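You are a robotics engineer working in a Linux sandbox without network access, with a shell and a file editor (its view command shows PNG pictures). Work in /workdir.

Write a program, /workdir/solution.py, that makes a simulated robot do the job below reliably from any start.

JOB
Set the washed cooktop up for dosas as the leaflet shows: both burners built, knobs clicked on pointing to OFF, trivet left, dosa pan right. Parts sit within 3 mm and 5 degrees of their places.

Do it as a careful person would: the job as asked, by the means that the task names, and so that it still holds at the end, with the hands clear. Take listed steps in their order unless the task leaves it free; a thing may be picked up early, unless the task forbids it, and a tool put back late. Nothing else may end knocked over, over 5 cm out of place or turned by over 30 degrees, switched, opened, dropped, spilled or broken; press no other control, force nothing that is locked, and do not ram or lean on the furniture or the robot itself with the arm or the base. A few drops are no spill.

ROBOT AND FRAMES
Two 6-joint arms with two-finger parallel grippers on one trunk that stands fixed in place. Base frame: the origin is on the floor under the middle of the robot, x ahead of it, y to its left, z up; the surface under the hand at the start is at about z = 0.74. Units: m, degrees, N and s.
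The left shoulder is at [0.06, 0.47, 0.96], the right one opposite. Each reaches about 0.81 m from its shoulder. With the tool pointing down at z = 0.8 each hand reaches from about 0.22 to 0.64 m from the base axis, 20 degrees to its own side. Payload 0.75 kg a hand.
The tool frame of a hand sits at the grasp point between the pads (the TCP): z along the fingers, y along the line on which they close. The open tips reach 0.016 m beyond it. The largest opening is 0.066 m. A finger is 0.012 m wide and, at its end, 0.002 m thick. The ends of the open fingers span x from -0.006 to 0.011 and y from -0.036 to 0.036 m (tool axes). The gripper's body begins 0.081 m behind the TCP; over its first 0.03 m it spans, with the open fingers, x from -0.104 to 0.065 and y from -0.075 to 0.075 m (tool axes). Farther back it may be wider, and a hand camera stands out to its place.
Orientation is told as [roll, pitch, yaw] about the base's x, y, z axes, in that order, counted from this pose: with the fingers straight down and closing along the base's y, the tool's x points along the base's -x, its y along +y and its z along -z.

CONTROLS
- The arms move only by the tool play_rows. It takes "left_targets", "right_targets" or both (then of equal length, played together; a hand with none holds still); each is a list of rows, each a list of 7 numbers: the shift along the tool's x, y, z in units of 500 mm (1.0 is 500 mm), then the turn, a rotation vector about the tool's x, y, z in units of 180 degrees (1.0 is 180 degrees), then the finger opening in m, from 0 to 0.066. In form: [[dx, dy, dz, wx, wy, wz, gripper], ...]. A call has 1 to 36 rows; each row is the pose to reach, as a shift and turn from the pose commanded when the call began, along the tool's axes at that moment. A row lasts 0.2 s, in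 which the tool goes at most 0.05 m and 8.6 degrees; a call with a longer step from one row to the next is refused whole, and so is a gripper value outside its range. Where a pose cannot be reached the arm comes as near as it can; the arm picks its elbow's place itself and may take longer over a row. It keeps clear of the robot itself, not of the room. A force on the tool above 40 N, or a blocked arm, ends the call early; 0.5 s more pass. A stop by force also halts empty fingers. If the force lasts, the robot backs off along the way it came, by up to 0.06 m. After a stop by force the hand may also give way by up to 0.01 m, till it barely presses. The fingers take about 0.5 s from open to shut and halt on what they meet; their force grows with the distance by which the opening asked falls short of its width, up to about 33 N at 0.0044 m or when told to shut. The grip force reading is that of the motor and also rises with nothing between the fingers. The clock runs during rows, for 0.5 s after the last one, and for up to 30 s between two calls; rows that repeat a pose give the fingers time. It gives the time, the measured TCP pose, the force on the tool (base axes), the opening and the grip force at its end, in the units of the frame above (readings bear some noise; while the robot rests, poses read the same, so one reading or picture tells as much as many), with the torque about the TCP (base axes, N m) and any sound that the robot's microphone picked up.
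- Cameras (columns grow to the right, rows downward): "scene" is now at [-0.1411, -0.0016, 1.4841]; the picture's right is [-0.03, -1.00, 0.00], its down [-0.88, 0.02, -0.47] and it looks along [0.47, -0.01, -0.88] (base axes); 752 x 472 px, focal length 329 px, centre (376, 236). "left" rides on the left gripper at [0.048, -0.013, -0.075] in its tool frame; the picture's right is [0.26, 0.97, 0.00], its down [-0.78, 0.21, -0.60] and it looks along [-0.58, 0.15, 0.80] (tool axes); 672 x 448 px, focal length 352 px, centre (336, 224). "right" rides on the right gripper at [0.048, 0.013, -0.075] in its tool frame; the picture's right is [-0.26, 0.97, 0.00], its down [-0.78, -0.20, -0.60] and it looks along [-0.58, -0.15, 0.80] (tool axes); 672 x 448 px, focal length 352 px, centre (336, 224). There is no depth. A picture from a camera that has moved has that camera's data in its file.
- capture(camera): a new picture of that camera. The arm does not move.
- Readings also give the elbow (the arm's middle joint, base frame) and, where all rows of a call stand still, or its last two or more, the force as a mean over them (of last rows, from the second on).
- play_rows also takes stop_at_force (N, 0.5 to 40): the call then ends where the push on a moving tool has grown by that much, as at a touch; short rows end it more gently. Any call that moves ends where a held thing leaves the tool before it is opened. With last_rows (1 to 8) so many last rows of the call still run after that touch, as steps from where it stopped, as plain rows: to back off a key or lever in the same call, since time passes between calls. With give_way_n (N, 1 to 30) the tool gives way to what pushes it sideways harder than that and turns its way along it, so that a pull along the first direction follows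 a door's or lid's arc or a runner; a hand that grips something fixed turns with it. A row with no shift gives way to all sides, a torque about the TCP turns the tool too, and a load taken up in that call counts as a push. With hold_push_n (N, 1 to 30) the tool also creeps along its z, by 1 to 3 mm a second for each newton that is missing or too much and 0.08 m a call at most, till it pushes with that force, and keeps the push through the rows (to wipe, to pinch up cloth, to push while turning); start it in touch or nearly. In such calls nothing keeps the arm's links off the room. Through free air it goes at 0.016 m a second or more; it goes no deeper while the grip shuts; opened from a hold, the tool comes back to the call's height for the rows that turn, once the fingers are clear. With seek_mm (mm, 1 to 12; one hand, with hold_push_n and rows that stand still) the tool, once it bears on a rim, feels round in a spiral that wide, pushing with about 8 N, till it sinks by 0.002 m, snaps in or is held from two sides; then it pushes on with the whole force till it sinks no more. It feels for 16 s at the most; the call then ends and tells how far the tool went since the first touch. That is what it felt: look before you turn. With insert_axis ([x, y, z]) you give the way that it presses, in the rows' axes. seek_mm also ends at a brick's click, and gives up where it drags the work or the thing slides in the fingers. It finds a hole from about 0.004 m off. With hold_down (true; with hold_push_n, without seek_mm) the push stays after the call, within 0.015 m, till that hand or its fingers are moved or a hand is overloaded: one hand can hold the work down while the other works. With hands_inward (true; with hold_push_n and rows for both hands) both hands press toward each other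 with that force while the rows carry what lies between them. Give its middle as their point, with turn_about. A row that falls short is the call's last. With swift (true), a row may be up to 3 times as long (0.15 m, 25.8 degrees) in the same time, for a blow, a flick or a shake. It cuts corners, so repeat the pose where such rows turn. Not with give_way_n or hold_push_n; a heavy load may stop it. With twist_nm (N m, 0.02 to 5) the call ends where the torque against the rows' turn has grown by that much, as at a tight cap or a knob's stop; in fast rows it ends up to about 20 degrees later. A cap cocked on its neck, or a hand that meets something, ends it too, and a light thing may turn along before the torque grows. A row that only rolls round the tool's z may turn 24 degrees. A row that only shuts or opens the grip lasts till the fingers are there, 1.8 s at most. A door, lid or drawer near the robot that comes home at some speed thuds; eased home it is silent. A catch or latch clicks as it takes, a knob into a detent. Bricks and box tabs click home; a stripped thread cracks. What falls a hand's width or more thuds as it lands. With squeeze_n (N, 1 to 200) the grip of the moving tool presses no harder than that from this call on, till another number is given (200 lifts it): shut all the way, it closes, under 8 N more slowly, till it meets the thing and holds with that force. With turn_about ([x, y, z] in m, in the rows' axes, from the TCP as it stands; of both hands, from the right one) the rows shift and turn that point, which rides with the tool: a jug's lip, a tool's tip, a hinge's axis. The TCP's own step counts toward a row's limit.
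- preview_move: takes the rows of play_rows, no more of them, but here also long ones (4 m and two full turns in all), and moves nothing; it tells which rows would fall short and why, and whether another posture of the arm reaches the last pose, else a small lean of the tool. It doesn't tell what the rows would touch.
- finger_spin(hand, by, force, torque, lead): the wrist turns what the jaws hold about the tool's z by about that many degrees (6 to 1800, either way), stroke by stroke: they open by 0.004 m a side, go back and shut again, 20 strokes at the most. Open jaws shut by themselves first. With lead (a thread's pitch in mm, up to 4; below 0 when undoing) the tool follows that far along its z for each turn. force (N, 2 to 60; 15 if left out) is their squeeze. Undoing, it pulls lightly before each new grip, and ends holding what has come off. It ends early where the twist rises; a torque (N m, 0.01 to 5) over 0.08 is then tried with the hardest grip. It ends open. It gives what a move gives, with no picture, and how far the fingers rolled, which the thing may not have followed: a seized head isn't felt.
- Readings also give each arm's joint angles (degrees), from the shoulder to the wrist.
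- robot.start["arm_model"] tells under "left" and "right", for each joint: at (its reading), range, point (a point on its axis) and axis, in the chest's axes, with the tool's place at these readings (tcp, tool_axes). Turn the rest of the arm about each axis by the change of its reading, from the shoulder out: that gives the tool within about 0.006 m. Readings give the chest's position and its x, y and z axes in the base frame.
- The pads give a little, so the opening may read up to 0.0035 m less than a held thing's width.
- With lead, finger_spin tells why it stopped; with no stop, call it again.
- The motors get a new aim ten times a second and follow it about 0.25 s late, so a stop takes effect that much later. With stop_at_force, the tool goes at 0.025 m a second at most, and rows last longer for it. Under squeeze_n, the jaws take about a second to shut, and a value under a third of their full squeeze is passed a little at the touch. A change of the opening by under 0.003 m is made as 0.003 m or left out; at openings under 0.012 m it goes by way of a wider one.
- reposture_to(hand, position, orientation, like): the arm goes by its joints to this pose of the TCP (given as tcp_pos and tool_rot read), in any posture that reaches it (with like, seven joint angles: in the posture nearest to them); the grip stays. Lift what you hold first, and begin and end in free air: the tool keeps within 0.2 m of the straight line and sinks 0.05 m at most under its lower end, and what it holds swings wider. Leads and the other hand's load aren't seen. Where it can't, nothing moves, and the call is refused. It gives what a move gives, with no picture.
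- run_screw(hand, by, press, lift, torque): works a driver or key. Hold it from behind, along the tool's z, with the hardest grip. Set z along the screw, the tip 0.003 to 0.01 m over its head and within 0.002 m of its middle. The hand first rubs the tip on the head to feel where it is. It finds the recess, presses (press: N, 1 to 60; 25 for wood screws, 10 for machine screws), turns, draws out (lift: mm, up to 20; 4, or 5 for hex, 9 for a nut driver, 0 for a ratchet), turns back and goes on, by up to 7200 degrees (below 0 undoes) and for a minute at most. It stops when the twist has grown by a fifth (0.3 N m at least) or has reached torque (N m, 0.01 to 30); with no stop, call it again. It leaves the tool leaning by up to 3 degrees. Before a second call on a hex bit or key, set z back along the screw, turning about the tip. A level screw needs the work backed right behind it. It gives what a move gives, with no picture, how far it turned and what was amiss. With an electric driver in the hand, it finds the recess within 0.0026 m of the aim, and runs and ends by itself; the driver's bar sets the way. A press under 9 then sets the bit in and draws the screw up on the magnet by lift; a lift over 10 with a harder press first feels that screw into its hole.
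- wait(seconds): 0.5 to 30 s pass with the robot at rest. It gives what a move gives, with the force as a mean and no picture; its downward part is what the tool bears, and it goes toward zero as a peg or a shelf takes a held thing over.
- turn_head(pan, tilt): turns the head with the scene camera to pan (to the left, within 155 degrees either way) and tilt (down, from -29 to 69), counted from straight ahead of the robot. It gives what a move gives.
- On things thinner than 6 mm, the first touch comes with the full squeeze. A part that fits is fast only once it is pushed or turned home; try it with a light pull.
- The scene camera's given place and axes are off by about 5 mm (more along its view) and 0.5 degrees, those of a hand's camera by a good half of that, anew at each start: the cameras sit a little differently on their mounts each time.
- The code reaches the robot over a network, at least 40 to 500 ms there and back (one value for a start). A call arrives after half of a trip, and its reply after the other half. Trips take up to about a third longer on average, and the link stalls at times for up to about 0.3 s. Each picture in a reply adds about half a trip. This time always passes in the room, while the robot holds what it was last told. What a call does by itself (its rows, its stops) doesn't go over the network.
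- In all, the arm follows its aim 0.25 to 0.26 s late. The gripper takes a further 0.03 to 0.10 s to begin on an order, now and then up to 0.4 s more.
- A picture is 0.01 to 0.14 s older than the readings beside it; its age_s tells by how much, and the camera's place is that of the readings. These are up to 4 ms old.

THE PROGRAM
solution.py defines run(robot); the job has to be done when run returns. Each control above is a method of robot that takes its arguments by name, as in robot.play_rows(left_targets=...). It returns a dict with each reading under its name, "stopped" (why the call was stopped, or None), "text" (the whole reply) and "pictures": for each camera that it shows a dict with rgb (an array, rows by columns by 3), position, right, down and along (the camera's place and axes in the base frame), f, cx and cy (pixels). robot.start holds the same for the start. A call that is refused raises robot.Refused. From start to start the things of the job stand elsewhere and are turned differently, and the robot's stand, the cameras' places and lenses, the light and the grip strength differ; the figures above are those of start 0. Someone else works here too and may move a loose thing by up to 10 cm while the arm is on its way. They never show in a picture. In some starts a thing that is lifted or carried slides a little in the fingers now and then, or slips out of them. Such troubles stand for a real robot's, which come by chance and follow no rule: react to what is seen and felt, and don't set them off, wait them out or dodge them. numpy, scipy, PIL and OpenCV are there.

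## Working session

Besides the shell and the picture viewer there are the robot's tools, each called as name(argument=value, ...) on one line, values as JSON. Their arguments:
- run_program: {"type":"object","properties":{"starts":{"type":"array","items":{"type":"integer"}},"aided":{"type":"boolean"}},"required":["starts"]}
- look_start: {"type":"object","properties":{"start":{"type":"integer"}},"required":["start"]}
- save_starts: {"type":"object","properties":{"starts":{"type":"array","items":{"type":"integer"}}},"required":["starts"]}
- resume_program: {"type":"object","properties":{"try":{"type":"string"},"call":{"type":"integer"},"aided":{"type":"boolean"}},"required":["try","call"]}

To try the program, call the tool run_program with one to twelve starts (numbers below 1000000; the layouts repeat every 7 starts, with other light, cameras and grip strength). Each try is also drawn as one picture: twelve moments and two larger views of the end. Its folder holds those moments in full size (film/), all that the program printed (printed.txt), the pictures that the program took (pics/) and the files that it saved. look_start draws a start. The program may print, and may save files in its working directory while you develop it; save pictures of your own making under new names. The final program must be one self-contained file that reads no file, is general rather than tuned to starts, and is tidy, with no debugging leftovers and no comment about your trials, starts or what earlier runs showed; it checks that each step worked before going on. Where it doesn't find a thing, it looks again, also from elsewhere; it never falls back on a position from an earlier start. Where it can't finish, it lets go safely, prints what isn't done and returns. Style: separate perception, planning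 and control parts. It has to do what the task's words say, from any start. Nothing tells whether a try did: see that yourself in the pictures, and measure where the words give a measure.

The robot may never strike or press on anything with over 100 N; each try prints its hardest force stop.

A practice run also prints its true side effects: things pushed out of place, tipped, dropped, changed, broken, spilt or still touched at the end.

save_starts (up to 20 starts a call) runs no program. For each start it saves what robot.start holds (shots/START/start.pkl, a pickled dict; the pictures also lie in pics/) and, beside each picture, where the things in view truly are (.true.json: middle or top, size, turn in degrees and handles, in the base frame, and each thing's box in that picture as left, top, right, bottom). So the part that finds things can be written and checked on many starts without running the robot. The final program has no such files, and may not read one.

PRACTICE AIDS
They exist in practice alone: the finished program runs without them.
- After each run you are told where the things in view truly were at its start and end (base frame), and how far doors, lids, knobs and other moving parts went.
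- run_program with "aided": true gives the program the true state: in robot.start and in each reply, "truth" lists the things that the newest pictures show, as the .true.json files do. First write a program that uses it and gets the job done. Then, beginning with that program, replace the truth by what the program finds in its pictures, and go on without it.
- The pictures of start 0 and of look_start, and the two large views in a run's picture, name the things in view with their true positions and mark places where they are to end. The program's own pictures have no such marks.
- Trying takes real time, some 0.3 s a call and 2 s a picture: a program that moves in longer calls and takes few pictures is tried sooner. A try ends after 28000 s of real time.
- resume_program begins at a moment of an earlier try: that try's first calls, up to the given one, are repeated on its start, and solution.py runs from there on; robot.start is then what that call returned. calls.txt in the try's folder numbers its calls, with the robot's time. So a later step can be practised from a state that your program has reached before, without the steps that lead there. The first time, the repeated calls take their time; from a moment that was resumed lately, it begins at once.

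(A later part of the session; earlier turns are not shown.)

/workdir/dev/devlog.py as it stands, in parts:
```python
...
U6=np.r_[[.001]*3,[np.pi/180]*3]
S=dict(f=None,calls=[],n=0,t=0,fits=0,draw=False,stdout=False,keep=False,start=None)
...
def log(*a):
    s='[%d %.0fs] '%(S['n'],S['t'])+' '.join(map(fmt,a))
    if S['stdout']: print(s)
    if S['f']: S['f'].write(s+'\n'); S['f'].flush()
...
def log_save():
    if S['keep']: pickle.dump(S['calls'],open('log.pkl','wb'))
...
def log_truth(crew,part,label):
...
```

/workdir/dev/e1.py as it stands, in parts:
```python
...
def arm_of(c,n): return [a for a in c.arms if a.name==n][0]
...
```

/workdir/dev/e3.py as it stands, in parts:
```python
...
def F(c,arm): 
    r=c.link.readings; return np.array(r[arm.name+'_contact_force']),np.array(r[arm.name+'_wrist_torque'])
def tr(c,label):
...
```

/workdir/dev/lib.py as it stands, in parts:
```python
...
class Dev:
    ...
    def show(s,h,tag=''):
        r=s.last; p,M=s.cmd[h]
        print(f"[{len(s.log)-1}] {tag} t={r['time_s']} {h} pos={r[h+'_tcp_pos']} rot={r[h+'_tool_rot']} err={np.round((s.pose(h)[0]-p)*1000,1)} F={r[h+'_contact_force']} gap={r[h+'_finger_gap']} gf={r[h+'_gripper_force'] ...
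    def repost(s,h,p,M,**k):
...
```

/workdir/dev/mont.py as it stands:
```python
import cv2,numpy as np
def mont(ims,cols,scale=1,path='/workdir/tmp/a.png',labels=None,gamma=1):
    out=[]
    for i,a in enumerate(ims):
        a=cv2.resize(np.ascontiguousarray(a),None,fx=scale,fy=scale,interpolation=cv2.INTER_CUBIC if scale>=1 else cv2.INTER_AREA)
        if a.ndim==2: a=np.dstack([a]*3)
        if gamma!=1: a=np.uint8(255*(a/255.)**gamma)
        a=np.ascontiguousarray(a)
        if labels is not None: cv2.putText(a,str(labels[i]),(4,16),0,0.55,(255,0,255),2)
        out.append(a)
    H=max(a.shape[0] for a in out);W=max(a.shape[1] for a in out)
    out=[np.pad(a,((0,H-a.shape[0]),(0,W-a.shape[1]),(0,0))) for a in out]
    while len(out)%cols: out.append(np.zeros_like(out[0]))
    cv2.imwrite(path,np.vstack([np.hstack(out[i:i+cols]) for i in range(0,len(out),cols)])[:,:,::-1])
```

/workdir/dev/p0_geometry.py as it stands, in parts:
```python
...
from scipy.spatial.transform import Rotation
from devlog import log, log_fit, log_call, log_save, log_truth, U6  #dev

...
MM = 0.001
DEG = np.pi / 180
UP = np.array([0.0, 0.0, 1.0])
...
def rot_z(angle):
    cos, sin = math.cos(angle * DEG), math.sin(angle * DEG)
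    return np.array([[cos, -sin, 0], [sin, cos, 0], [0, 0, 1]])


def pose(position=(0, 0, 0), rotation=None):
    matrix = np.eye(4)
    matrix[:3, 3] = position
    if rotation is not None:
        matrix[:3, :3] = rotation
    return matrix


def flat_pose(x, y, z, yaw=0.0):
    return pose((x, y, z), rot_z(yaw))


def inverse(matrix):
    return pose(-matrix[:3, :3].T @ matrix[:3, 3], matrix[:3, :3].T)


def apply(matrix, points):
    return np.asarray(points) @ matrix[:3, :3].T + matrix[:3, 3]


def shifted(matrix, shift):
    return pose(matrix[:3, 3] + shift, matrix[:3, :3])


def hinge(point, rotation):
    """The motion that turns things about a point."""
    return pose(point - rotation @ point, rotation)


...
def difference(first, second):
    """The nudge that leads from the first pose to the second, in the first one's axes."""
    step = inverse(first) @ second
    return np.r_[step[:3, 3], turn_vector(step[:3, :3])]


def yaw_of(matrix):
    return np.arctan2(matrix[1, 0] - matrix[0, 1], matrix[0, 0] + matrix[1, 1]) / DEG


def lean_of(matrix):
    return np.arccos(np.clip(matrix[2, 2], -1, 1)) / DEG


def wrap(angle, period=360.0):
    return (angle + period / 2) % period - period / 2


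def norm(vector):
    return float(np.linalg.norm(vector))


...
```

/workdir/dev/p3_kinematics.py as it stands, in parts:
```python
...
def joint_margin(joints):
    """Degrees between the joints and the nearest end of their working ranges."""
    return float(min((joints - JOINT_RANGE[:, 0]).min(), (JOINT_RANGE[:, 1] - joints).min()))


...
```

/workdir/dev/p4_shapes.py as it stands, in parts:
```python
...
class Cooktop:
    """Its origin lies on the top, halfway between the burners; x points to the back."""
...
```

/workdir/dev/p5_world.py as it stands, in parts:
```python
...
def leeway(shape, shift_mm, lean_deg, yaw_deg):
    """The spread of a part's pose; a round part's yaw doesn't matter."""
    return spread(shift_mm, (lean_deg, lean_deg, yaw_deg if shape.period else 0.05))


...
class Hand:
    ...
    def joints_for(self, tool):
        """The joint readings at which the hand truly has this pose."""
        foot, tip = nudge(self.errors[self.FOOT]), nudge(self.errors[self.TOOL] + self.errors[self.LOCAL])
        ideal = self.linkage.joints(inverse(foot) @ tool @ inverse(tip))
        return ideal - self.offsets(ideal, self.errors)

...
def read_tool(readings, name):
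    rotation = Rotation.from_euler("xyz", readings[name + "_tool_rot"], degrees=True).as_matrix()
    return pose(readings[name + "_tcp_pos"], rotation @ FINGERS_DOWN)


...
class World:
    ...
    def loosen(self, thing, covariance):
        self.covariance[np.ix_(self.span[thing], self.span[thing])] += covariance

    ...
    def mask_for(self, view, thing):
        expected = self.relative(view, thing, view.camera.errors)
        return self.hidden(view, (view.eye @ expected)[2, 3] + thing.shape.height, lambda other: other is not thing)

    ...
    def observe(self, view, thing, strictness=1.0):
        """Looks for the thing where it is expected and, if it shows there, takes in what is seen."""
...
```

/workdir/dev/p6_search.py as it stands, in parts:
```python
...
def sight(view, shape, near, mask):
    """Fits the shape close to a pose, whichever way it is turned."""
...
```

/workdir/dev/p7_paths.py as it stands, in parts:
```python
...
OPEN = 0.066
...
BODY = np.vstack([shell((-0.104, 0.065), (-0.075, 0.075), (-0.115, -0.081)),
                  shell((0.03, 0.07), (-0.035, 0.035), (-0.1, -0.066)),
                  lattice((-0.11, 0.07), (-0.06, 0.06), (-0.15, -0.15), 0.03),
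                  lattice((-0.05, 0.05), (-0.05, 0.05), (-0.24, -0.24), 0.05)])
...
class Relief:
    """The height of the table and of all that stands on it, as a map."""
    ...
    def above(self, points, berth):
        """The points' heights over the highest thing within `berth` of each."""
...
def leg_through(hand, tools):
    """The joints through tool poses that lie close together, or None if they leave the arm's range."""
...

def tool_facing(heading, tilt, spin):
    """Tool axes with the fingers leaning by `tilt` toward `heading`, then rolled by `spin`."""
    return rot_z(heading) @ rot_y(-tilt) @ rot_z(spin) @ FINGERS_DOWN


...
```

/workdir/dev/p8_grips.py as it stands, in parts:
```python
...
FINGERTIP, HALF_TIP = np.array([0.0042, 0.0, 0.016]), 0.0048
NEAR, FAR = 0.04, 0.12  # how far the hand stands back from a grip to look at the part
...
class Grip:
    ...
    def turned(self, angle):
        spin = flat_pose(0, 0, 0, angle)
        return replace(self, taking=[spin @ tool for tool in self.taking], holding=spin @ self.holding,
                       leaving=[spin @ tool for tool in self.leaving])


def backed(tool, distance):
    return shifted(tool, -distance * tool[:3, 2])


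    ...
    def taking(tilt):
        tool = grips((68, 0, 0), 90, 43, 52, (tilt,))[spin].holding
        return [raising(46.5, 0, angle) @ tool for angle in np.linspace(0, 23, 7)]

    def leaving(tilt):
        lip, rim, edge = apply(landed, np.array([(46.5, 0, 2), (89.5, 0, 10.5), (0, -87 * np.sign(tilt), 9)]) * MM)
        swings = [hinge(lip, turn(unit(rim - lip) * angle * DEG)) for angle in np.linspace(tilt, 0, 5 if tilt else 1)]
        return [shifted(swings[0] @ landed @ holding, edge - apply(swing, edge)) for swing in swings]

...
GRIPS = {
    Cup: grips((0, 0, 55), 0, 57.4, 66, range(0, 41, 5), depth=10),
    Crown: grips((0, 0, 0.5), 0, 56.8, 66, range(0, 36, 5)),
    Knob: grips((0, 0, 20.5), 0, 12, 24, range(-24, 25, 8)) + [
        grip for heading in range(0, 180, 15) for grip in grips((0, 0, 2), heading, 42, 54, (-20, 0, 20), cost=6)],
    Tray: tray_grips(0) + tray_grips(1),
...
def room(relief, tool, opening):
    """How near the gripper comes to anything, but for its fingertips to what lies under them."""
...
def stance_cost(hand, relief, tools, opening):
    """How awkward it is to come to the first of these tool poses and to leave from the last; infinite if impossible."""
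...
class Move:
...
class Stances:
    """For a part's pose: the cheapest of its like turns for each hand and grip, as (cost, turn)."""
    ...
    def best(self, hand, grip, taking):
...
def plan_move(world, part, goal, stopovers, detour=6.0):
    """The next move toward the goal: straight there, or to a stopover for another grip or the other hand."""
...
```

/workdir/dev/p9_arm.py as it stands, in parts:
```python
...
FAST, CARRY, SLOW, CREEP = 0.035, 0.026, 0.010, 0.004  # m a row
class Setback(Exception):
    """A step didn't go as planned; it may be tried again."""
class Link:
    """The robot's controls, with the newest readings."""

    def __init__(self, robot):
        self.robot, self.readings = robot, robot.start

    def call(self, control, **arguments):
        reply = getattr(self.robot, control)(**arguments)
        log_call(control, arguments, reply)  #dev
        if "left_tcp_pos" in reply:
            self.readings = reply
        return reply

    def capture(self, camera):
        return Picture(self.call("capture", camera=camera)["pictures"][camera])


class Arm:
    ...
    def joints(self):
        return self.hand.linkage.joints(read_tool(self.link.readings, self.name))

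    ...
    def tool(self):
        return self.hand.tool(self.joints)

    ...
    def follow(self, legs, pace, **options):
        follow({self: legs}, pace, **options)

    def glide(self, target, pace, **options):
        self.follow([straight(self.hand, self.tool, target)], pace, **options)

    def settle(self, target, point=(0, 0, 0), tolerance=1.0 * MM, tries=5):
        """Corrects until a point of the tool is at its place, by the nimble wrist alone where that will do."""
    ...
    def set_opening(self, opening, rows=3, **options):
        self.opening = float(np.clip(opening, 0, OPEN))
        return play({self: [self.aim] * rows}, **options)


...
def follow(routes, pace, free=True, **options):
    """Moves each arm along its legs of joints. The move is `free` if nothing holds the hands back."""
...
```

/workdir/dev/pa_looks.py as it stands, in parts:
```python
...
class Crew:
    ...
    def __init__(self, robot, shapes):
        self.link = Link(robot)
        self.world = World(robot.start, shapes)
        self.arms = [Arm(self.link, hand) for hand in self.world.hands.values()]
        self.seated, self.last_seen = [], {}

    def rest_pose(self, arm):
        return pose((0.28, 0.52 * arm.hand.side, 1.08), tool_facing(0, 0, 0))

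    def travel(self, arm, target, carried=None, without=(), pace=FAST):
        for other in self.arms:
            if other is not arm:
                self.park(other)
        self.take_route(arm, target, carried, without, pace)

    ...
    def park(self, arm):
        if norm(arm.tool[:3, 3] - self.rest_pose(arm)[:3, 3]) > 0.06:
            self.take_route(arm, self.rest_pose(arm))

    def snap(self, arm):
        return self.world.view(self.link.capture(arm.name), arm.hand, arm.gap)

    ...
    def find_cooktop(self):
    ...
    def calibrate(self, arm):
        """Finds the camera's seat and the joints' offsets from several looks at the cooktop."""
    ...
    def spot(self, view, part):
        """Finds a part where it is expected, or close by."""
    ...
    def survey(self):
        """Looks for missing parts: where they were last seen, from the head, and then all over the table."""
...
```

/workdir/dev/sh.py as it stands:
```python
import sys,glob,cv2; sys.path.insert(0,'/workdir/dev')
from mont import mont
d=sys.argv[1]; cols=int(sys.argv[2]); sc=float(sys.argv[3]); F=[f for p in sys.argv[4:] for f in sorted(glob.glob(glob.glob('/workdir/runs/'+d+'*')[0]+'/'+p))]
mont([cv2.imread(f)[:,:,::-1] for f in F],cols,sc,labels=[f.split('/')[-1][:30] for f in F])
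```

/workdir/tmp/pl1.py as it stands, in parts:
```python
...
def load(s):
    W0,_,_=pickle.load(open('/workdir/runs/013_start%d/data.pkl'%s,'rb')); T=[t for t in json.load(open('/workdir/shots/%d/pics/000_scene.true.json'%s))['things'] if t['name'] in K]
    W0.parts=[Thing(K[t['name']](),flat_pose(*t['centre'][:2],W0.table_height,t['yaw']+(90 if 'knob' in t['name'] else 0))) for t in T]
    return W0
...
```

```bash
cd /workdir && grep -l "snap" runs/0[12]*/log.txt; python3 - <<'EOF'
import pickle,glob
for f in sorted(glob.glob('/workdir/runs/02*/log.txt')):
    if 'snap' in open(f).read():
        L=pickle.load(open(f.replace('.txt','.pkl'),'rb'))
        for i,(n,k,r) in enumerate(L):
            if 'snap' in r.get('text',''): print(f,i,n,{a:b for a,b in r.items() if a not in('pictures','truth','text') and not a.startswith(('left_','right_','chest'))},[l for l in r['text'].split('\n') if 'snap' in l])
EOF
grep -h "STOP\|  >" runs/0[123]*/log.txt | sed 's/^\[[^]]*\]//' | cut -c1-260 | sed 's/[0-9.]\+/N/g' | sort | uniq -c | sort -rn | head -20; grep -h "press\|down\|snap" $(grep -l "snap" runs/0[12]*/log.txt | tail -1) | grep -B12 -A3 snap | cut -c1-200 | head -30
```

```text
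runs/027_start0/log.txt
/workdir/runs/027_start0/log.txt 139 play_rows {'stopped': None, 'time_s': 317.9, "left joints allow a turn about the tool's z of": [40.0, -310.0], 'head pan, tilt': [0.0, 52.1], 'heard': 'snap'} ['heard: snap']
     28  STOP play_rows stopped in row N (right hand): the held thing left the tool; the commanded pose is now the measured one
      7  STOP play_rows stopped in row N (left hand): the held thing left the tool; the commanded pose is now the measured one
      2  STOP play_rows stopped in row N (right hand): the force on the tool passed its limit at N N (the readings are from after the stop); the commanded pose is now the measured one
      1  STOP play_rows stopped in row N (left hand): the force on the tool passed its limit at N N (the readings are from after the stop); the commanded pose is now the measured one
      1    > heard: snap
[109 266s] down [ 2.32  0.56  5.24  0.27 -0.84  0.08] [-3.5, -0.7, 2.8]
[110 266s] TRUTH down Crown [ 589. -184.  841.] z [828. 854.] yaw -104 tilt 7 | est-true [ 7.18 -1.06 -2.  ] dyaw 0 lean 6.87
[130 310s] down [ 0.37  0.88  2.11  0.14 -0.08  0.11] [0.1, 0.1, 3.9]
[131 310s] TRUTH down Knob [419.  84. 854.] z [838. 870.] yaw 0 tilt 0 | est-true [10.88  0.61 -1.97] dyaw 0.0852 lean 0.118
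[132 311s] press [ 0.36  0.66  2.11  0.01 -0.03  0.1 ] [0.1, 1.0, 8.8]
[133 311s] TRUTH press Knob [419.  84. 854.] z [838. 870.] yaw 0 tilt 0 | est-true [10.97  0.56 -1.96] dyaw 0.0842 lean 0.0346
[134 313s] press [ 0.52  0.44  2.   -0.32 -0.27  0.11] [1.4, -0.4, 13.1]
[135 313s] TRUTH press Knob [419.  84. 854.] z [838. 870.] yaw 0 tilt 0 | est-true [11.03  0.47 -2.11] dyaw 0.109 lean 0.358
[136 314s] press [ 0.78  0.44  1.92 -0.51 -0.42  0.13] [-3.1, 3.3, 18.6]
[137 314s] TRUTH press Knob [419.  84. 854.] z [838. 870.] yaw 0 tilt 0 | est-true [11.14  0.54 -2.12] dyaw 0.126 lean 0.578
[138 316s] press [ 1.36  0.35  1.58 -0.9  -0.73  0.25] [-4.7, 5.9, 21.6]
[139 316s] TRUTH press Knob [420.  84. 854.] z [837. 870.] yaw 0 tilt 1 | est-true [10.73  0.48 -2.47] dyaw 0.246 lean 1.11
[140 318s]   > heard: snap
[158 362s] down [ 7.96  2.86 14.3   0.96 -1.65  0.23] [-2.4, -3.1, 14.3]
[159 362s] TRUTH down Knob [ 424. -183.  866.] z [848. 884.] yaw 180 tilt 4 | est-true [ 9.28 -0.81 -2.37] dyaw 177 lean 5.26
[160 364s] press [ 3.92  3.2  13.75  1.21  4.76 -3.12] [-2.8, -3.5, 17.5]
```

```bash
cd /workdir/dev && python3 - <<'EOF'
s=open('p9_arm.py').read()
s=s.replace('''    """The robot's controls, with the newest readings."""

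    def __init__(self, robot):
        self.robot, self.readings = robot, robot.start
''','''    """The robot's controls, with the newest readings and the sounds that were heard."""

    def __init__(self, robot):
        self.robot, self.readings, self.sounds = robot, robot.start, ""
''')
s=s.replace('''        if "left_tcp_pos" in reply:
''','''        self.sounds += str(reply.get("heard", ""))
        if "left_tcp_pos" in reply:
''')
open('p9_arm.py','w').write(s)
s=open('p7_paths.py').read()
s=s.replace('''def tool_facing(''','''def way_out(relief, points, berth=0.0075):
    """The least level shift that brings these points out from under and beside whatever stands higher."""
    for distance in np.arange(0, 0.041, 0.005):
        shifts = [distance * rot_z(heading)[:, 0] for heading in range(0, 360, 20)]
        clear = [shift for shift in shifts if relief.above(points + shift, berth).min() > 0]
        if clear:
            return clear[np.argmax(np.array(clear) @ np.mean(clear, axis=0))]
    return np.zeros(3)


def tool_facing(''')
open('p7_paths.py','w').write(s)
s=open('devlog.py').read()
s+='''
def checkpoint(crew):
    if not S['keep']: return
    r=crew.link.robot; crew.link.robot=None; rd=crew.link.readings; crew.link.readings={k:v for k,v in rd.items() if k!='pictures'}
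    pickle.dump((S['n'],crew),open('state_%03d.pkl'%S['n'],'wb')); crew.link.robot=r; crew.link.readings=rd; log('CHECKPOINT',S['n'])
def resumed(robot,run,n):
    import glob
    S['n'],crew=pickle.load(open(glob.glob('/workdir/runs/'+run+'*')[0]+'/state_%03d.pkl'%n,'rb')); crew.link.robot=robot; return crew
'''
open('devlog.py','w').write(s)
s=open('p0_geometry.py').read()
s=s.replace("log_truth, U6","log_truth, U6, checkpoint")
open('p0_geometry.py','w').write(s)
EOF
cat > pb_hands.py <<'EOF'
from pa_looks import *  #dev

# ======================================================================================
# Control 3: taking a part and putting it down with one hand.
# ======================================================================================

HOVER = {Cup: 0.037, Tray: 0.012, Crown: 0.015, Knob: 0.022, Support: 0.014, Trivet: 0.012}
WEIGHT = {Cup: 1.0, Tray: 0.5, Crown: 1.0, Knob: 0.2, Support: 2.3, Trivet: 1.5}
LIGHT_SQUEEZE, FULL_SQUEEZE = 16, 200
ROCKING_PUSH, KNOB_PUSHES = 9, (16, 23, 28, 33)


class Handler(Crew):
    def confirm(self, arm, part, either_way=False):
        """Makes sure that the part lies where it was thought to and, if asked, the same way round."""
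        view, shape = self.snap(arm), part.shape
        if not self.spot(view, part):
            self.miss(part)
            raise Setback(f"the {shape.name} is not where it was")
        if either_way and shape.period:
            found = sight(view, shape, part.pose, self.world.mask_for(view, part))
            if abs(wrap(yaw_of(found.pose) - yaw_of(part.pose), shape.period)) > 10:
                self.world.put(part, found.pose, leeway(shape, (4, 4, 1), 0.5, 4))
                self.spot(view, part)
                raise Setback(f"the {shape.name} is turned another way")

    def approach(self, arm, part, grip):
        """Comes to a stop just short of the grip, looking at the part on the way."""
        def stance(back):
            return backed(part.pose @ grip.taking[0], back)

        relief = Relief(self.world, [part])
        backs = [back for back in (FAR, 0.08) if joint_margin(arm.hand.joints_for(stance(back))) > 0
                 and all(room(relief, stance(share * back), OPEN) > 0.005 for share in (1, 0.7))]
        arm.opening = OPEN if backs else grip.opening
        for back in backs[:1]:
            self.travel(arm, stance(back))
            self.confirm(arm, part, either_way=True)
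            arm.opening = grip.opening
            arm.glide(stance(NEAR), CARRY)
        if not backs:
            self.travel(arm, stance(NEAR))
        self.confirm(arm, part, either_way=not backs)
        if np.isinf(stance_cost(arm.hand, Relief(self.world, [part]), part.pose @ grip.taking, grip.opening)):
            raise Setback("there is no room for the grip")
        arm.settle(stance(NEAR), FINGERTIP, tolerance=1.5 * MM)

    def reach_in(self, arm, tool):
        arm.glide(shifted(tool, -1.5 * MM * UP), SLOW, free=False)
        log("at grip", difference(tool, arm.tool) / U6, "dz", (arm.tool - tool)[2, 3] / MM)  #dev
        if difference(tool, arm.tool)[2] < -4.5 * MM:
            raise Setback("the fingers have met something")

    def holds(self, arm, grip):
        return arm.opening == 0 and abs(arm.gap - grip.width) < min(6 * MM, 0.5 * grip.width)

    def check_hold(self, arm, grip):
        if not self.holds(arm, grip):
            raise Setback("the grip doesn't hold")

    def rock(self, arm, part, grip):
        """Grips lightly with the fingertips pressed on the table, and rocks through the grip's poses."""
        self.reach_in(arm, part.pose @ grip.taking[0])
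        arm.load = -ROCKING_PUSH
        arm.glide(shifted(part.pose @ grip.taking[0], -2 * MM * UP), CREEP, free=False)
        arm.set_opening(0, rows=6, squeeze_n=LIGHT_SQUEEZE)
        log("rock from", difference(part.pose @ grip.taking[0], arm.tool) / U6, arm.gap / MM)  #dev
        self.check_hold(arm, grip)
        start = shifted(arm.tool, -MM * UP) @ inverse(grip.taking[0])
        arm.follow([leg_through(arm.hand, start @ grip.taking)], 1.5 * CREEP, free=False)
        log("rocked", difference(part.pose @ grip.taking[-1], arm.tool) / U6, arm.gap / MM)  #dev

    def take(self, arm, part, grip):
        world = self.world
        self.approach(arm, part, grip)
        log_truth(self, part, "before")  #dev
        if len(grip.taking) > 1:
            self.rock(arm, part, grip)
            held = inverse(grip.holding)
        else:
            self.reach_in(arm, part.pose @ grip.holding)
            held = inverse(arm.tool) @ part.pose
        arm.set_opening(0, rows=4, squeeze_n=FULL_SQUEEZE)
        log("gap", arm.gap / MM, self.link.readings[arm.name + "_gripper_force"])  #dev
        self.check_hold(arm, grip)
        outline = apply(part.pose, part.shape.skin) + 0.012 * UP
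        world.put(part, held, leeway(part.shape, 2, 4, 3), arm.hand)
        arm.load = WEIGHT[type(part.shape)]
        aside = way_out(Relief(world), np.vstack([outline, apply(arm.tool, BODY) + 0.012 * UP]))
        log("aside", aside / MM)  #dev
        steps = [0 * UP, 0.012 * UP, aside + 0.014 * UP, aside + 0.04 * UP]
        arm.follow([leg_through(arm.hand, [shifted(arm.tool, step) for step in steps])], SLOW)
        self.check_hold(arm, grip)
        self.spot(self.snap(arm), part)
        log("gap", arm.gap / MM, "in hand", difference(inverse(grip.holding), part.pose) / U6, self.link.readings[arm.name + "_contact_force"])  #dev
        log_truth(self, part, "lifted")  #dev

    def look(self, arm, part):
        view = self.snap(arm)
        self.world.observe(view, self.world.cooktop)
        return self.spot(view, part)

    def put(self, arm, part, seat, grip):
        """Brings the held part to a seat (in the cooktop's frame) and lets go of it."""
        world, kind = self.world, type(part.shape)
        touching = seat @ grip.leaving[0] @ inverse(grip.holding)

        def stance(height):
            return shifted(world.cooktop.pose @ touching, height * UP) @ inverse(part.pose)

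        self.travel(arm, stance(HOVER[kind] + 0.02), carried=part, pace=CARRY)
        world.loosen(part, leeway(part.shape, 1, 2, 1))
        self.look(arm, part)
        log("gap", arm.gap / MM, "in hand", difference(inverse(grip.holding), part.pose) / U6, self.link.readings[arm.name + "_contact_force"])  #dev
        arm.glide(stance(HOVER[kind]), SLOW)
        world.loosen(part, leeway(part.shape, 0.5, 0.5, 0.5))
        self.look(arm, part)
        self.check_hold(arm, grip)
        arm.settle(stance(HOVER[kind]), part.pose[:3, 3])
        log_truth(self, part, "hover")  #dev
        landing = stance(-2 * MM) @ inverse(grip.leaving[0]) @ grip.leaving
        arm.follow([leg_through(arm.hand, [arm.tool, *landing])], SLOW if kind is Cup else CREEP, free=False)
        log("down", (arm.tool @ part.pose - landing[-1] @ part.pose)[:3, 3] / MM - 2 * UP, difference(landing[-1], arm.tool)[3:] / DEG, self.link.readings[arm.name + "_contact_force"])  #dev
        if (arm.tool @ part.pose - landing[-1] @ part.pose)[2, 3] > 9 * MM:
            raise Setback(f"the {part.shape.name} doesn't go down")
        self.snap(arm); log_truth(self, part, "down")  #dev
        if kind is Knob and abs(seat[0, 3] - Cooktop.DIAL_X) < MM:
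            self.click(arm, part)
        self.let_go(arm, part, seat, grip)

    def click(self, arm, knob):
        """Pushes a knob down, harder each time, until it is heard to snap on."""
        self.link.sounds, tool = "", arm.tool
        for push in KNOB_PUSHES:
            arm.load = -push
            arm.glide(shifted(tool, -MM * UP), CREEP, free=False)
            self.link.call("wait", seconds=0.5)
            log("press", push, (arm.tool - tool)[:3, 3] / MM, self.link.readings[arm.name + "_contact_force"], self.link.sounds)  #dev
            if "snap" in self.link.sounds or "click" in self.link.sounds:
                self.clicked.add(knob)
                return

    def let_go(self, arm, part, seat, grip):
        arm.load = 0.0
        arm.glide(arm.tool, CREEP, free=False)
        self.expect_at(part, seat)
        arm.set_opening(grip.opening, rows=4, squeeze_n=FULL_SQUEEZE)
        arm.glide(backed(arm.tool, NEAR), SLOW)

    def expect_at(self, part, seat):
        self.world.put(part, self.world.cooktop.pose @ seat, leeway(part.shape, (3, 3, 0.6), 0.6, 3))

    def adjust(self, arm, part, seat, grip):
        """Shifts and turns a part that lies a little off its seat, without lifting it."""
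        grip = replace(grip, taking=grip.leaving[-1:])
        self.approach(arm, part, grip)
        self.reach_in(arm, part.pose @ grip.taking[0])
        arm.set_opening(0, rows=6, squeeze_n=FULL_SQUEEZE if type(part.shape) is Knob else LIGHT_SQUEEZE)
        self.check_hold(arm, grip)
        self.world.put(part, inverse(arm.tool) @ part.pose, leeway(part.shape, 2, 1, 2), arm.hand)
        self.look(arm, part)
        miss = self.world.cooktop.pose @ seat @ inverse(arm.tool @ part.pose)
        middle = apply(self.world.cooktop.pose, seat[:3, 3])
        shift = (middle - apply(arm.tool, part.pose[:3, 3])) * [1, 1, 0]
        target = hinge(middle, rot_z(yaw_of(miss) if part.shape.period else 0)) @ shifted(arm.tool, shift)
        arm.settle(target, part.pose[:3, 3], tolerance=0.8 * MM)
        if type(part.shape) is Knob and part not in self.clicked:
            self.click(arm, part)
        self.let_go(arm, part, seat, grip)

    def back_off(self, arm):
        """Opens the hand, after lowering what it still holds onto whatever is under it, and draws it back."""
        for part in self.world.parts:
            if part.holder is arm.hand:
                if arm.gap > 2 * MM:
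                    drop = Relief(self.world).above(apply(arm.tool @ part.pose, part.shape.skin), 0).min()
                    arm.glide(shifted(arm.tool, -max(drop, 0) * UP), SLOW, free=False)
                part.pose = arm.tool @ part.pose
                self.miss(part)
        arm.load, arm.bias = 0.0, np.zeros(6)
        if arm.opening == 0:
            arm.set_opening(arm.gap + 0.012, squeeze_n=FULL_SQUEEZE)
        if Relief(self.world).above(apply(arm.tool, FINGERTIP), 0.02) < 0.02:
            arm.glide(backed(arm.tool, 0.03), SLOW)
EOF
sed -i 's/self.seated, self.last_seen = \[\], {}/self.seated, self.clicked, self.last_seen = set(), set(), {}/' pa_looks.py
cat > pc_pan.py <<'EOF'
from pb_hands import *  #dev

# ======================================================================================
# Control 4: moving the pan.
# ======================================================================================


class PanHandler(Handler):
    pass
EOF
cat > pd_job.py <<'EOF'
from pc_pan import *  #dev

# ======================================================================================
# The job.
# ======================================================================================


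@dataclass(eq=False)
class Place:
    """Where the leaflet wants a part: on which side (1 is left), and its pose in the cooktop's frame."""
    kind: type
    side: int
    x: float
    z: float
    yaw: float
    part: Thing = None

    @property
    def seat(self):
        return flat_pose(self.x, self.side * Cooktop.BURNER_Y, self.z, self.yaw)

    @property
    def name(self):
        return ("left " if self.side > 0 else "right ") + self.kind.name


def leaflet():
    """The places in the leaflet's order."""
    steps = ((Cup, (1, -1), 0, -0.071, 0), (Tray, (1, -1), 0, -0.012, 0), (Crown, (1, -1), 0, -0.005, 0),
             (Knob, (1, -1), Cooktop.DIAL_X, 0.002, 0), (Support, (-1, 1), 0, 0, 45),
             (Trivet, (1,), 0, 0.026, -90), (Pan, (-1,), 0, 0.0308, -65))
    return [Place(kind, side, x, z, yaw) for kind, sides, x, z, yaw in steps for side in sides]


class Cook(PanHandler):
    TRIES = 9
    STOPOVER_X = -0.148

    def __init__(self, robot):
        self.places = leaflet()
        super().__init__(robot, [place.kind() for place in sorted(self.places, key=lambda place: -place.kind().radius)])

    def misfit(self, place):
        """How far the part is from its place, as a share of what the job allows."""
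        miss, period = inverse(self.world.cooktop.pose @ place.seat) @ place.part.pose, place.kind.period
        yaw = wrap(yaw_of(miss), period) if period else 0
        log("MISFIT", place.name, miss[:3, 3] / MM, "lean", lean_of(miss), "yaw", yaw)  #dev
        log_truth(self, place.part, "left")  #dev
        return max(norm(miss[:3, 3]) / (3 * MM), lean_of(miss) / 5, abs(yaw) / 5)

    def choose(self, place):
        """The free part of the right kind that lies farthest to the place's side."""
        free = [part for part in self.world.parts if type(part.shape) is place.kind and part not in self.seated]
        if any(part.pose is None for part in free):
            self.survey()
        free = [part for part in free if part.pose is not None]
        if not free:
            raise Setback(f"no {place.kind.name} is to be found")
        near = [part for part in free if norm((part.pose - self.world.cooktop.pose @ place.seat)[:2, 3]) < 0.03]
        return near[0] if near else max(free, key=lambda part: place.side * part.pose[1, 3])

    def verify(self, arm, part):
        """Looks at a part that has just been let go, from close by and from farther back."""
        seen = self.look(arm, part)
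        arm.opening = OPEN
        back = backed(arm.tool, FAR - NEAR)
        arm.glide(back if joint_margin(arm.hand.joints_for(back)) > 0 else shifted(arm.tool, 0.04 * UP), CARRY)
        if not (self.look(arm, part) or seen):
            self.miss(part)
            raise Setback(f"the {part.shape.name} is not where it was put")

    def bring(self, place):
        """Makes one move that brings the part to its place, or nearer to it."""
        part, cooktop = place.part, self.world.cooktop.pose
        period, goal = part.shape.period, cooktop @ place.seat
        stopovers = [cooktop @ flat_pose(self.STOPOVER_X, 0, 0, yaw) for yaw in range(0, period or 1, max(15, period // 12))]
        in_place = norm((part.pose - goal)[:3, 3]) < 0.008 and place.kind in (Tray, Knob)
        move = plan_adjustment(self.world, part, goal) if in_place else plan_move(self.world, part, goal, stopovers)
        if move is None:
            raise Setback(f"no grip on the {part.shape.name} is in reach")
        arm, seat = self.arm_of(move.hand), inverse(cooktop) @ move.goal
        log("=====", place.name, arm.name, "adjust" if in_place else "", "tilt", 180 - lean_of(move.grip.taking[0]), 180 - lean_of(move.grip.leaving[0]), "w", move.grip.width / MM, "cost", move.cost, "goal", seat[:3, 3] / MM, yaw_of(seat))  #dev
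        if in_place:
            self.adjust(arm, part, seat, move.grip)
        else:
            self.take(arm, part, move.grip)
            self.deliver(arm, part, seat, move.grip)
        self.verify(arm, part)

    def deliver(self, arm, part, seat, grip):
        """Puts the held part on its seat, trying again while the hand still has it."""
        for _ in range(3):
            try:
                return self.put(arm, part, seat, grip)
            except Setback as setback:
                log("SETBACK in put", setback, arm.gap / MM)  #dev
                if part.holder is None:
                    raise
                self.link.call("wait", seconds=0.5)
                if not self.holds(arm, grip):
                    if norm((arm.tool @ part.pose - self.world.cooktop.pose @ seat)[:3, 3]) > 0.03:
                        raise
                    return self.let_go(arm, part, seat, grip)
                arm.load = WEIGHT[type(part.shape)]
                arm.glide(shifted(arm.tool, 0.02 * UP), SLOW)
                self.world.loosen(part, leeway(part.shape, 2, 3, 2))
        raise Setback(f"the {part.shape.name} doesn't go onto its place")

    def fill(self, place):
        """Works on a place until its part is seen to sit there; tells whether it does."""
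        corrections = 0
        for _ in range(self.TRIES):
            try:
                place.part = self.choose(place)
                self.bring(place)
                misfit = self.misfit(place)
                corrections += misfit < 3
                if misfit < 0.55 + 0.08 * corrections and (place.kind is not Knob or place.part in self.clicked):
                    self.seated.add(place.part)
                    return True
            except Setback as setback:
                log("SETBACK", setback)  #dev
                for arm in self.arms:
                    self.back_off(arm)
        return False

    def set_up(self):
        self.find_cooktop()
        for arm in self.arms:
            self.calibrate(arm)
        self.survey()

    def work(self):
        for place in self.places:
            checkpoint(self)  #dev
            if place.kind is Pan and not hasattr(self, "move_pan"): break  #dev
            if place.part not in self.seated and not self.fill(place):
                break
        for arm in self.arms:
            self.park(arm)
EOF
python3 - <<'EOF'
s=open('/workdir/dev/p8_grips.py').read()
s+='''

def plan_adjustment(world, part, goal):
    """The best hand and grip for shifting a part that already lies at its goal."""
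    stances = Stances(Relief(world, [part]), part.shape, part.pose)
    moves = []
    for hand in world.hands.values():
        for grip in GRIPS[type(part.shape)]:
            cost, angle = stances.best(hand, replace(grip, taking=grip.leaving[-1:]), taking=True)
            moves.append(Move(hand, grip.turned(angle), goal, grip.cost + cost))
    return min((move for move in moves if np.isfinite(move.cost)), key=lambda move: move.cost, default=None)
'''
open('/workdir/dev/p8_grips.py','w').write(s)
s=open('/workdir/dev/pa_looks.py').read()
s=s.replace('''    def rest_pose(self, arm):''','''    def arm_of(self, hand):
        return next(arm for arm in self.arms if arm.hand is hand)

    def rest_pose(self, arm):''')
open('/workdir/dev/pa_looks.py','w').write(s)
EOF
cat > drv.py <<'EOF'
from pd_job import *
import devlog,pickle,traceback
def main(robot,resume=None,go=None,draw=True):
    devlog.S.update(f=open('log.txt','w'),keep=True,draw=draw); pickle.dump(robot.start,open('start.pkl','wb'))
    try:
        if resume: c=devlog.resumed(robot,*resume)
        else: c=Cook(robot); c.set_up(); log('cooktop',c.world.cooktop.pose[:3,3]/MM,yaw_of(c.world.cooktop.pose))
        (go or Cook.work)(c)
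    except Exception: print(traceback.format_exc()[-300:]); log(traceback.format_exc())
    log_save()
EOF
cat > ../solution.py <<'EOF'
import sys; sys.path.insert(0,'/workdir/dev')
from drv import *
def run(robot): main(robot)
EOF
python3 -c "import drv"
```

```text
(no output)
```

run_program(starts=[1], aided=true)

```text
start 1: the program ran to its end; ended at 263 s after 103 calls; force stops 0; side effects: none; picture: runs/033_start1/film.png
truly, at the start (base frame, m): burner cup middle [0.344, 0.085, 0.776], turned -83.0 degrees; washed drip tray middle [0.289, 0.223, 0.747], turned -90.0 degrees; brass burner crown middle [0.353, -0.101, 0.748], turned -107.0 degrees; washed pan support middle [0.608, 0.325, 0.755], turned -50.0 degrees; burner cup middle [0.347, -0.003, 0.776], turned -85.0 degrees; washed drip tray middle [0.308, -0.495, 0.747], turned -98.0 degrees; brass burner crown middle [0.241, -0.068, 0.748], turned -107.0 degrees; washed pan support middle [0.329, 0.466, 0.755], turned -42.0 degrees; washed trivet middle [0.339, -0.311, 0.745], turned -91.0 degrees; washed dosa pan middle [0.62, -0.458, 0.753], turned -3.0 degrees; cooktop knob middle [0.235, 0.076, 0.756], turned -50.0 degrees; cooktop knob middle [0.351, -0.191, 0.756], turned -138.0 degrees
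truly, at the end (base frame, m): burner cup middle [0.585, 0.085, 0.8], turned -118.0 degrees; washed drip tray middle [0.59, 0.077, 0.833], turned -63.0 degrees; brass burner crown middle [0.353, -0.101, 0.748], turned -107.0 degrees; washed pan support middle [0.608, 0.325, 0.755], turned -50.0 degrees; burner cup middle [0.585, -0.185, 0.8], turned -75.0 degrees; washed drip tray middle [0.308, -0.495, 0.747], turned -98.0 degrees; brass burner crown middle [0.241, -0.068, 0.748], turned -107.0 degrees; washed pan support middle [0.329, 0.466, 0.755], turned -42.0 degrees; washed trivet middle [0.339, -0.311, 0.745], turned -91.0 degrees; washed dosa pan middle [0.62, -0.458, 0.753], turned -3.0 degrees; cooktop knob middle [0.235, 0.076, 0.756], turned -50.0 degrees; cooktop knob middle [0.351, -0.191, 0.756], turned -138.0 degrees
```

```bash
cd /workdir && dev/lg 033 70 170; ls runs/033*/
```

```text
[16 32s] calibrated left [ 0.47  0.2  -0.37 -1.63 -0.51  0.29  0.07  0.01] [587.88 -49.24 835.12]
[29 67s] calibrated right [-0.7  -0.06  0.09  0.73  1.1  -4.38  0.09  0.09] [582.93 -52.58 835.51]
[33 94s] cooktop [583.29 -52.87 829.96] -0.274
[33 94s] CHECKPOINT 33
[33 94s] ===== left burner cup left  tilt 25 25 w 57.4 cost 2.14 goal [  0. 135. -71.] -30
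[38 110s] TRUTH before Cup [344.  85. 776.] z [740. 813.] yaw -83 tilt 0 | est-true [-1.25 -1.02 -2.96] dyaw 0 lean 0.124
[39 113s] at grip [ 0.21 -0.81  1.81  0.01 -0.06  0.17] dz -1.73
[40 115s] gap 56.9 27.2
[40 115s] aside [-5.  0.  0.]
[42 118s] gap 56.9 in hand [-1.02  0.15  1.44 -0.03  0.07  0.16] [0.6, -3.4, -4.0]
[42 118s] TRUTH lifted Cup [338.  84. 814.] z [777. 851.] yaw -84 tilt 0 | est-true [-1.43 -0.91 -3.44] dyaw 0 lean 0.363
[44 124s] gap 56.5 in hand [-1.82  0.7   0.58  0.59  0.8   0.15] [6.2, -3.9, -1.7]
[47 130s] TRUTH hover Cup [584.  84. 837.] z [800. 874.] yaw -118 tilt 0 | est-true [-0.37 -2.   -4.62] dyaw 0 lean 0.386
[48 132s] down [0.92 0.46 0.59] [-0.1  -0.15  0.05] [5.5, -2.9, -0.5]
[49 132s] TRUTH down Cup [586.  85. 801.] z [764. 837.] yaw -118 tilt 0 | est-true [-1.22 -2.25 -4.98] dyaw 0 lean 0.13
[55 143s] MISFIT left burner cup [-0.    0.11  1.52] lean 0.0914 yaw 0
[55 143s] TRUTH left Cup [585.  85. 800.] z [764. 837.] yaw -118 tilt 0 | est-true [-0.85 -2.62 -3.96] dyaw 0 lean 0.0942
[55 143s] CHECKPOINT 55
[55 143s] ===== right burner cup right  tilt 10 10 w 57.4 cost 0.886 goal [   0. -135.  -71.] 10
[60 159s] TRUTH before Cup [347.  -3. 776.] z [740. 813.] yaw -85 tilt 0 | est-true [-2.12 -1.38 -3.26] dyaw 0 lean 0.0781
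[61 162s] at grip [-0.25  0.11  1.46 -0.02  0.03  0.11] dz -1.48
[62 164s] gap 57 26.8
[62 164s] aside [-5.  0.  0.]
[64 167s] gap 57 in hand [ 1.29 -0.06  1.01 -0.06  0.16  0.11] [2.3, 5.8, -3.5]
[64 167s] TRUTH lifted Cup [341.  -3. 814.] z [778. 851.] yaw -85 tilt 0 | est-true [ 0.06 -1.62 -3.94] dyaw 0 lean 0.277
[66 173s] gap 57 in hand [ 1.65 -0.09  1.46 -0.04 -0.07  0.11] [4.9, 2.4, -2.1]
[68 176s] TRUTH hover Cup [ 583. -184.  836.] z [799. 873.] yaw -75 tilt 1 | est-true [-0.38 -3.19 -5.08] dyaw 0 lean 0.219
[69 179s] down [2.44 0.45 1.32] [ 0.05  0.47 -0.05] [2.3, 1.7, 0.0]
[70 179s] TRUTH down Cup [ 585. -185.  801.] z [764. 837.] yaw -75 tilt 0 | est-true [-0.42 -2.44 -5.32] dyaw 0 lean 0.409
[76 188s] MISFIT right burner cup [0.21 0.28 1.12] lean 0.158 yaw 0
[76 188s] TRUTH left Cup [ 585. -185.  800.] z [764. 837.] yaw -75 tilt 0 | est-true [-2.31 -2.53 -4.88] dyaw 0 lean 0.191
[76 188s] CHECKPOINT 76
[76 188s] ===== left drip tray left  tilt 5 36.1 w 43 cost 6.39 goal [  0. 135. -12.] 20
[82 206s] TRUTH before Tray [289. 223. 747.] z [740. 754.] yaw -90 tilt 0 | est-true [-1.   -0.39 -3.56] dyaw 0 lean 0.293
[83 209s] at grip [ 0.21  0.02  0.19 -0.11 -0.11 -0.1 ] dz -0.211
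[85 213s] rock from [ 0.07  0.41  0.4  -0.16  0.1   0.5 ] 40.9
[86 219s] rocked [ 0.69  0.31 -0.48  0.17 -0.12 -0.92] 42.5
[87 221s] gap 42.3 25.9
[87 221s] aside [-2.6  14.77  0.  ]
[89 224s] gap 42.3 in hand [-3.14 -1.93 -1.74  2.28  2.69  0.  ] [0.8, -0.3, -1.8]
[89 224s] TRUTH lifted Tray [285. 229. 795.] z [777. 814.] yaw -84 tilt 6 | est-true [-1.53  5.5  -4.39] dyaw 0 lean 4.55
[91 230s] gap 41.3 in hand [-3.31 -1.97 -2.37  2.65  0.55 -0.05] [-3.8, 2.8, -1.9]
[94 235s] TRUTH hover Tray [573.  80. 892.] z [826. 958.] yaw -73 tilt 29 | est-true [-4.14  3.94 -7.4 ] dyaw 0 lean 29.2
[95 240s] down [ 1.23 -0.29  3.74] [-0.17 -0.32 -0.21] [-5.5, 3.2, 0.3]
[96 240s] TRUTH down Tray [589.  79. 844.] z [814. 873.] yaw -64 tilt 11 | est-true [ -7.13   6.17 -12.78] dyaw 0 lean 29.7
[102 250s] MISFIT left drip tray [ 5.46 -8.21  1.06] lean 1.03 yaw 0
[102 250s] TRUTH left Tray [590.  77. 833.] z [820. 845.] yaw -63 tilt 3 | est-true [-1.68 -1.51 -8.32] dyaw 0 lean 0.961
[102 250s] SETBACK no grip on the drip tray is in reach
[102 250s] SETBACK no grip on the drip tray is in reach
[102 250s] SETBACK no grip on the drip tray is in reach
[102 250s] SETBACK no grip on the drip tray is in reach
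[102 250s] SETBACK no grip on the drip tray is in reach
[102 250s] SETBACK no grip on the drip tray is in reach
[102 250s] SETBACK no grip on the drip tray is in reach
[102 250s] SETBACK no grip on the drip tray is in reach
calls.txt
film
film.png
fits
log.pkl
log.txt
pics
printed.txt
solution.py
start.pkl
state_033.pkl
state_055.pkl
state_076.pkl
```

```bash
cd /workdir && ls runs/033*/fits | tail -18 | tr '\n' ' '; grep "fit " runs/033*/log.txt | tail -12 | cut -c1-200; python3 dev/sh.py 033 2 0.7 'fits/089*' 'fits/091*tray*' 'fits/100*tray*' 'fits/102*tray*'
```

```text
066_cooktop.jpg 068_burner_cup.jpg 068_cooktop.jpg 074_burner_cup.jpg 074_cooktop.jpg 076_burner_cup.jpg 076_cooktop.jpg 079_drip_tray.jpg 081_drip_tray.jpg 089_drip_tray.jpg 091_cooktop.jpg 091_drip_tray.jpg 093_cooktop.jpg 093_drip_tray.jpg 100_cooktop_BAD.jpg 100_drip_tray.jpg 102_cooktop.jpg 102_drip_tray_BAD.jpg [79 201s]   fit left drip tray  OK sup 0.439 len 354 sur 1.08 [ 0.41  0.19 -0.81 -0.05 -0.02 -0.  ] sd [0.13 0.2  0.28 0.18 0.19 0.25]
[81 204s]   fit left drip tray  OK sup 0.532 len 219 sur 0.731 [-0.1  -0.11 -0.13 -0.11  0.07 -0.01] sd [0.15 0.21 0.25 0.16 0.19 0.25]
[89 224s]   fit left drip tray held OK sup 0.512 len 138 sur 2.23 [-3.15 -1.94 -1.75  2.28  2.69  0.  ] sd [1.01 0.89 0.82 0.32 0.99 0.07]
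[91 230s]   fit left cooktop  OK sup 0.851 len 54 sur 0.494 [-0.05 -0.24  0.22 -0.07  0.03  0.02] sd [0.56 0.44 0.36 0.13 0.14 0.17]
[91 230s]   fit left drip tray held OK sup 0.471 len 136 sur 1.06 [-0.14 -0.06 -0.64  0.37 -2.14 -0.  ] sd [0.82 0.75 0.85 0.33 0.94 0.09]
[93 233s]   fit left cooktop  OK sup 0.778 len 20 sur 0.861 [ 0.05 -0.13 -0.01 -0.08  0.04  0.05] sd [0.6  0.45 0.33 0.11 0.14 0.16]
[93 233s]   fit left drip tray held OK sup 0.468 len 134 sur 0.96 [-0.05  0.34 -0.23  0.38 -0.52 -0.  ] sd [0.72 0.68 0.75 0.3  0.8  0.1 ]
[100 247s]   fit left cooktop  BAD sup 0.318 len 67 sur 0.5 [-0.14 -0.18 -0.12 -0.    0.01 -0.04] sd [0.59 0.32 0.42 0.09 0.13 0.14]
[100 247s]   fit left drip tray  OK sup 0.302 len 201 sur 3.46 [ 2.54 -9.88  1.    0.22 -0.7  -0.11] sd [0.73 0.59 0.48 0.36 0.36 0.25]
[102 250s]   fit left cooktop  OK sup 0.575 len 46 sur 0.721 [-0.4  -0.16 -0.2  -0.    0.07 -0.05] sd [0.62 0.27 0.47 0.09 0.13 0.12]
[102 250s]   fit left drip tray  BAD sup 0.216 len 358 sur 1.98 [ 0.64 -0.34  0.56 -0.25  0.04 -0.02] sd [0.35 0.36 0.3  0.22 0.25 0.22]
[102 250s]   fit left drip tray  BAD sup 0.322 len 349 sur 2.06 [-3.49 -8.93 -1.83 -0.87 -0.01  0.  ] sd [0.18 0.38 0.23 0.25 0.18 0.23]
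```

View /workdir/tmp/a.png

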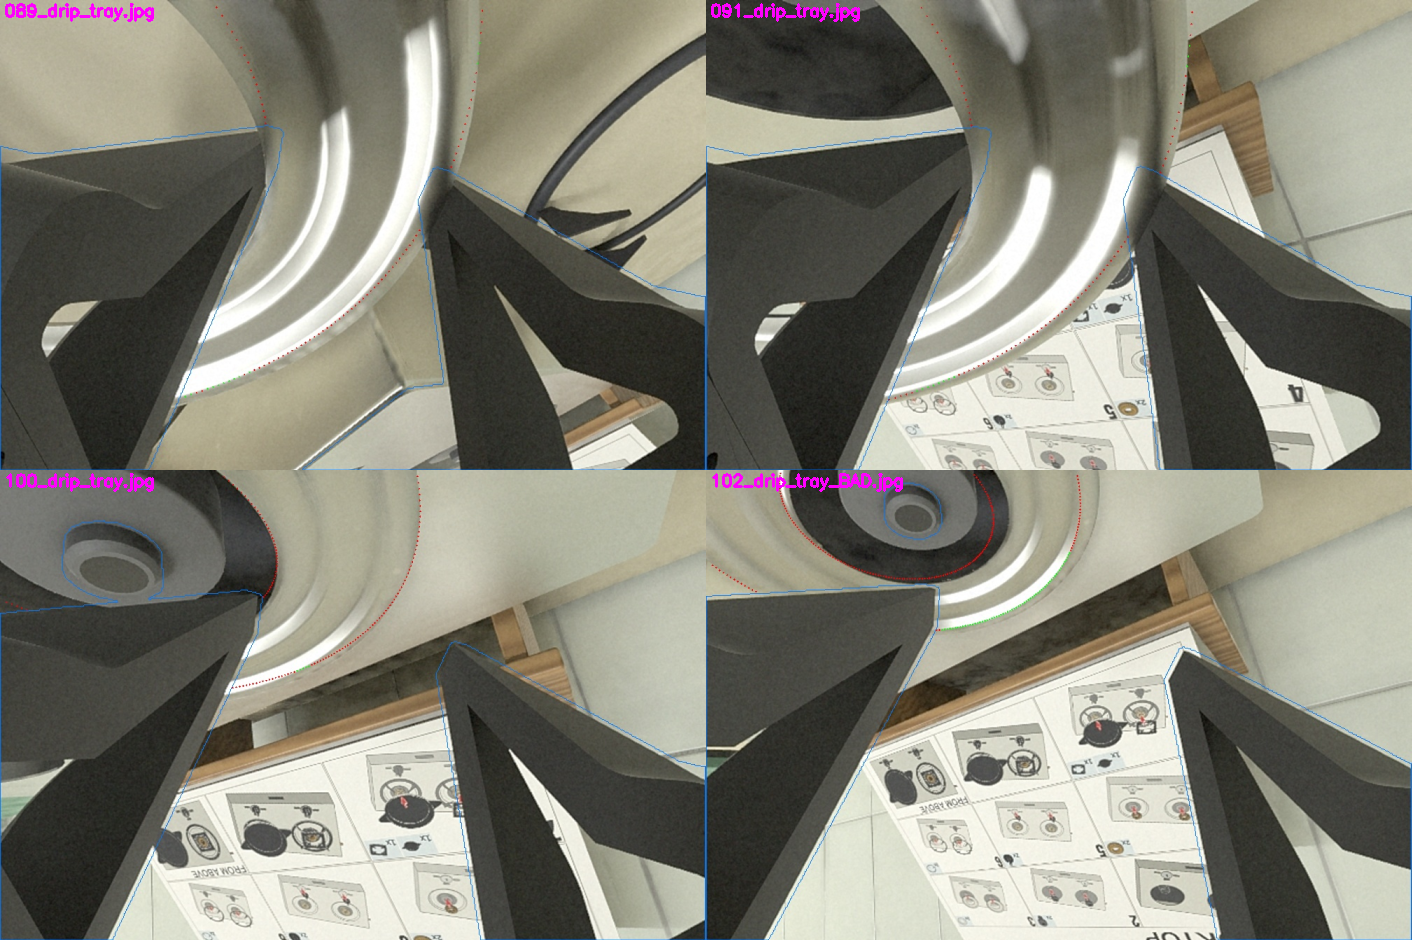

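```bash
cd /workdir && cat > tmp/t1.py <<'EOF'
import sys,pickle,glob; sys.path.insert(0,'/workdir/dev')
from drv import *
d=glob.glob('/workdir/runs/033*')[0]; n,c=pickle.load(open(d+'/state_076.pkl','rb')); L=pickle.load(open(d+'/log.pkl','rb')); W=c.world; h=W.hands['left']
g=GRIPS[Tray][0]; print('nominal centre in tool',apply(inverse(g.holding),(0,0,.007))/MM, apply(inverse(GRIPS[Tray][-1].holding),(0,0,.007))/MM)
rd=None
for i,(nm,k,r) in enumerate(L):
    if 'left_tcp_pos' in r: rd=r
    if i>=78 and nm=='capture':
        t=min([t for t in r['truth'] if 'tray' in t['name']],key=lambda t:abs(t['centre'][1]-.15))
        T=h.tool(h.linkage.joints(read_tool(rd,'left')))
        print(i+1,apply(inverse(T),np.array(t['centre'])+np.array([-1.3,-1.3,-4])*MM)/MM,t['tilt'],t['yaw'],T[:3,0],T[:3,2]); 
print(t)
EOF
python3 tmp/t1.py; grep -h "TRUTH.*Tray" runs/02[0-9]*/log.txt | grep "left\|down" | cut -c1-150 | tail
```

```text
nominal centre in tool [  4.2   60.11 -14.76] [  4.2  -60.11 -14.76]
79 [  2.8  -69.03 130.81] 0 -90.0 [-0.34  0.94 -0.08] [ 0.03 -0.08 -1.  ]
81 [  3.75 -70.5   50.7 ] 0 -90.0 [-0.34  0.94 -0.09] [ 0.03 -0.08 -1.  ]
89 [ -3.58 -65.71 -14.99] 6 -84.0 [-0.32  0.94 -0.1 ] [ 0.39  0.04 -0.92]
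91 [ -3.01 -64.31 -14.06] 29 -72.0 [-0.44  0.73 -0.53] [ 0.6  -0.2  -0.77]
93 [ -3.45 -64.87 -14.09] 29 -73.0 [-0.44  0.73 -0.53] [ 0.58 -0.22 -0.78]
96 [ -9.18 -62.41 -15.46] 11 -64.0 [-0.44  0.72 -0.53] [ 0.57 -0.23 -0.79]
100 [ -5.96 -68.6   34.91] 3 -63.0 [-0.45  0.72 -0.53] [ 0.57 -0.23 -0.79]
102 [ -5.82 -68.83 115.5 ] 3 -63.0 [-0.45  0.72 -0.53] [ 0.58 -0.23 -0.79]
{'name': 'washed drip tray', 'centre': [0.59, 0.077, 0.833], 'size': [0.179, 0.179, 0.014], 'yaw': -63.0, 'tilt': 3, 'foot_top_z': [0.82, 0.845]}
```

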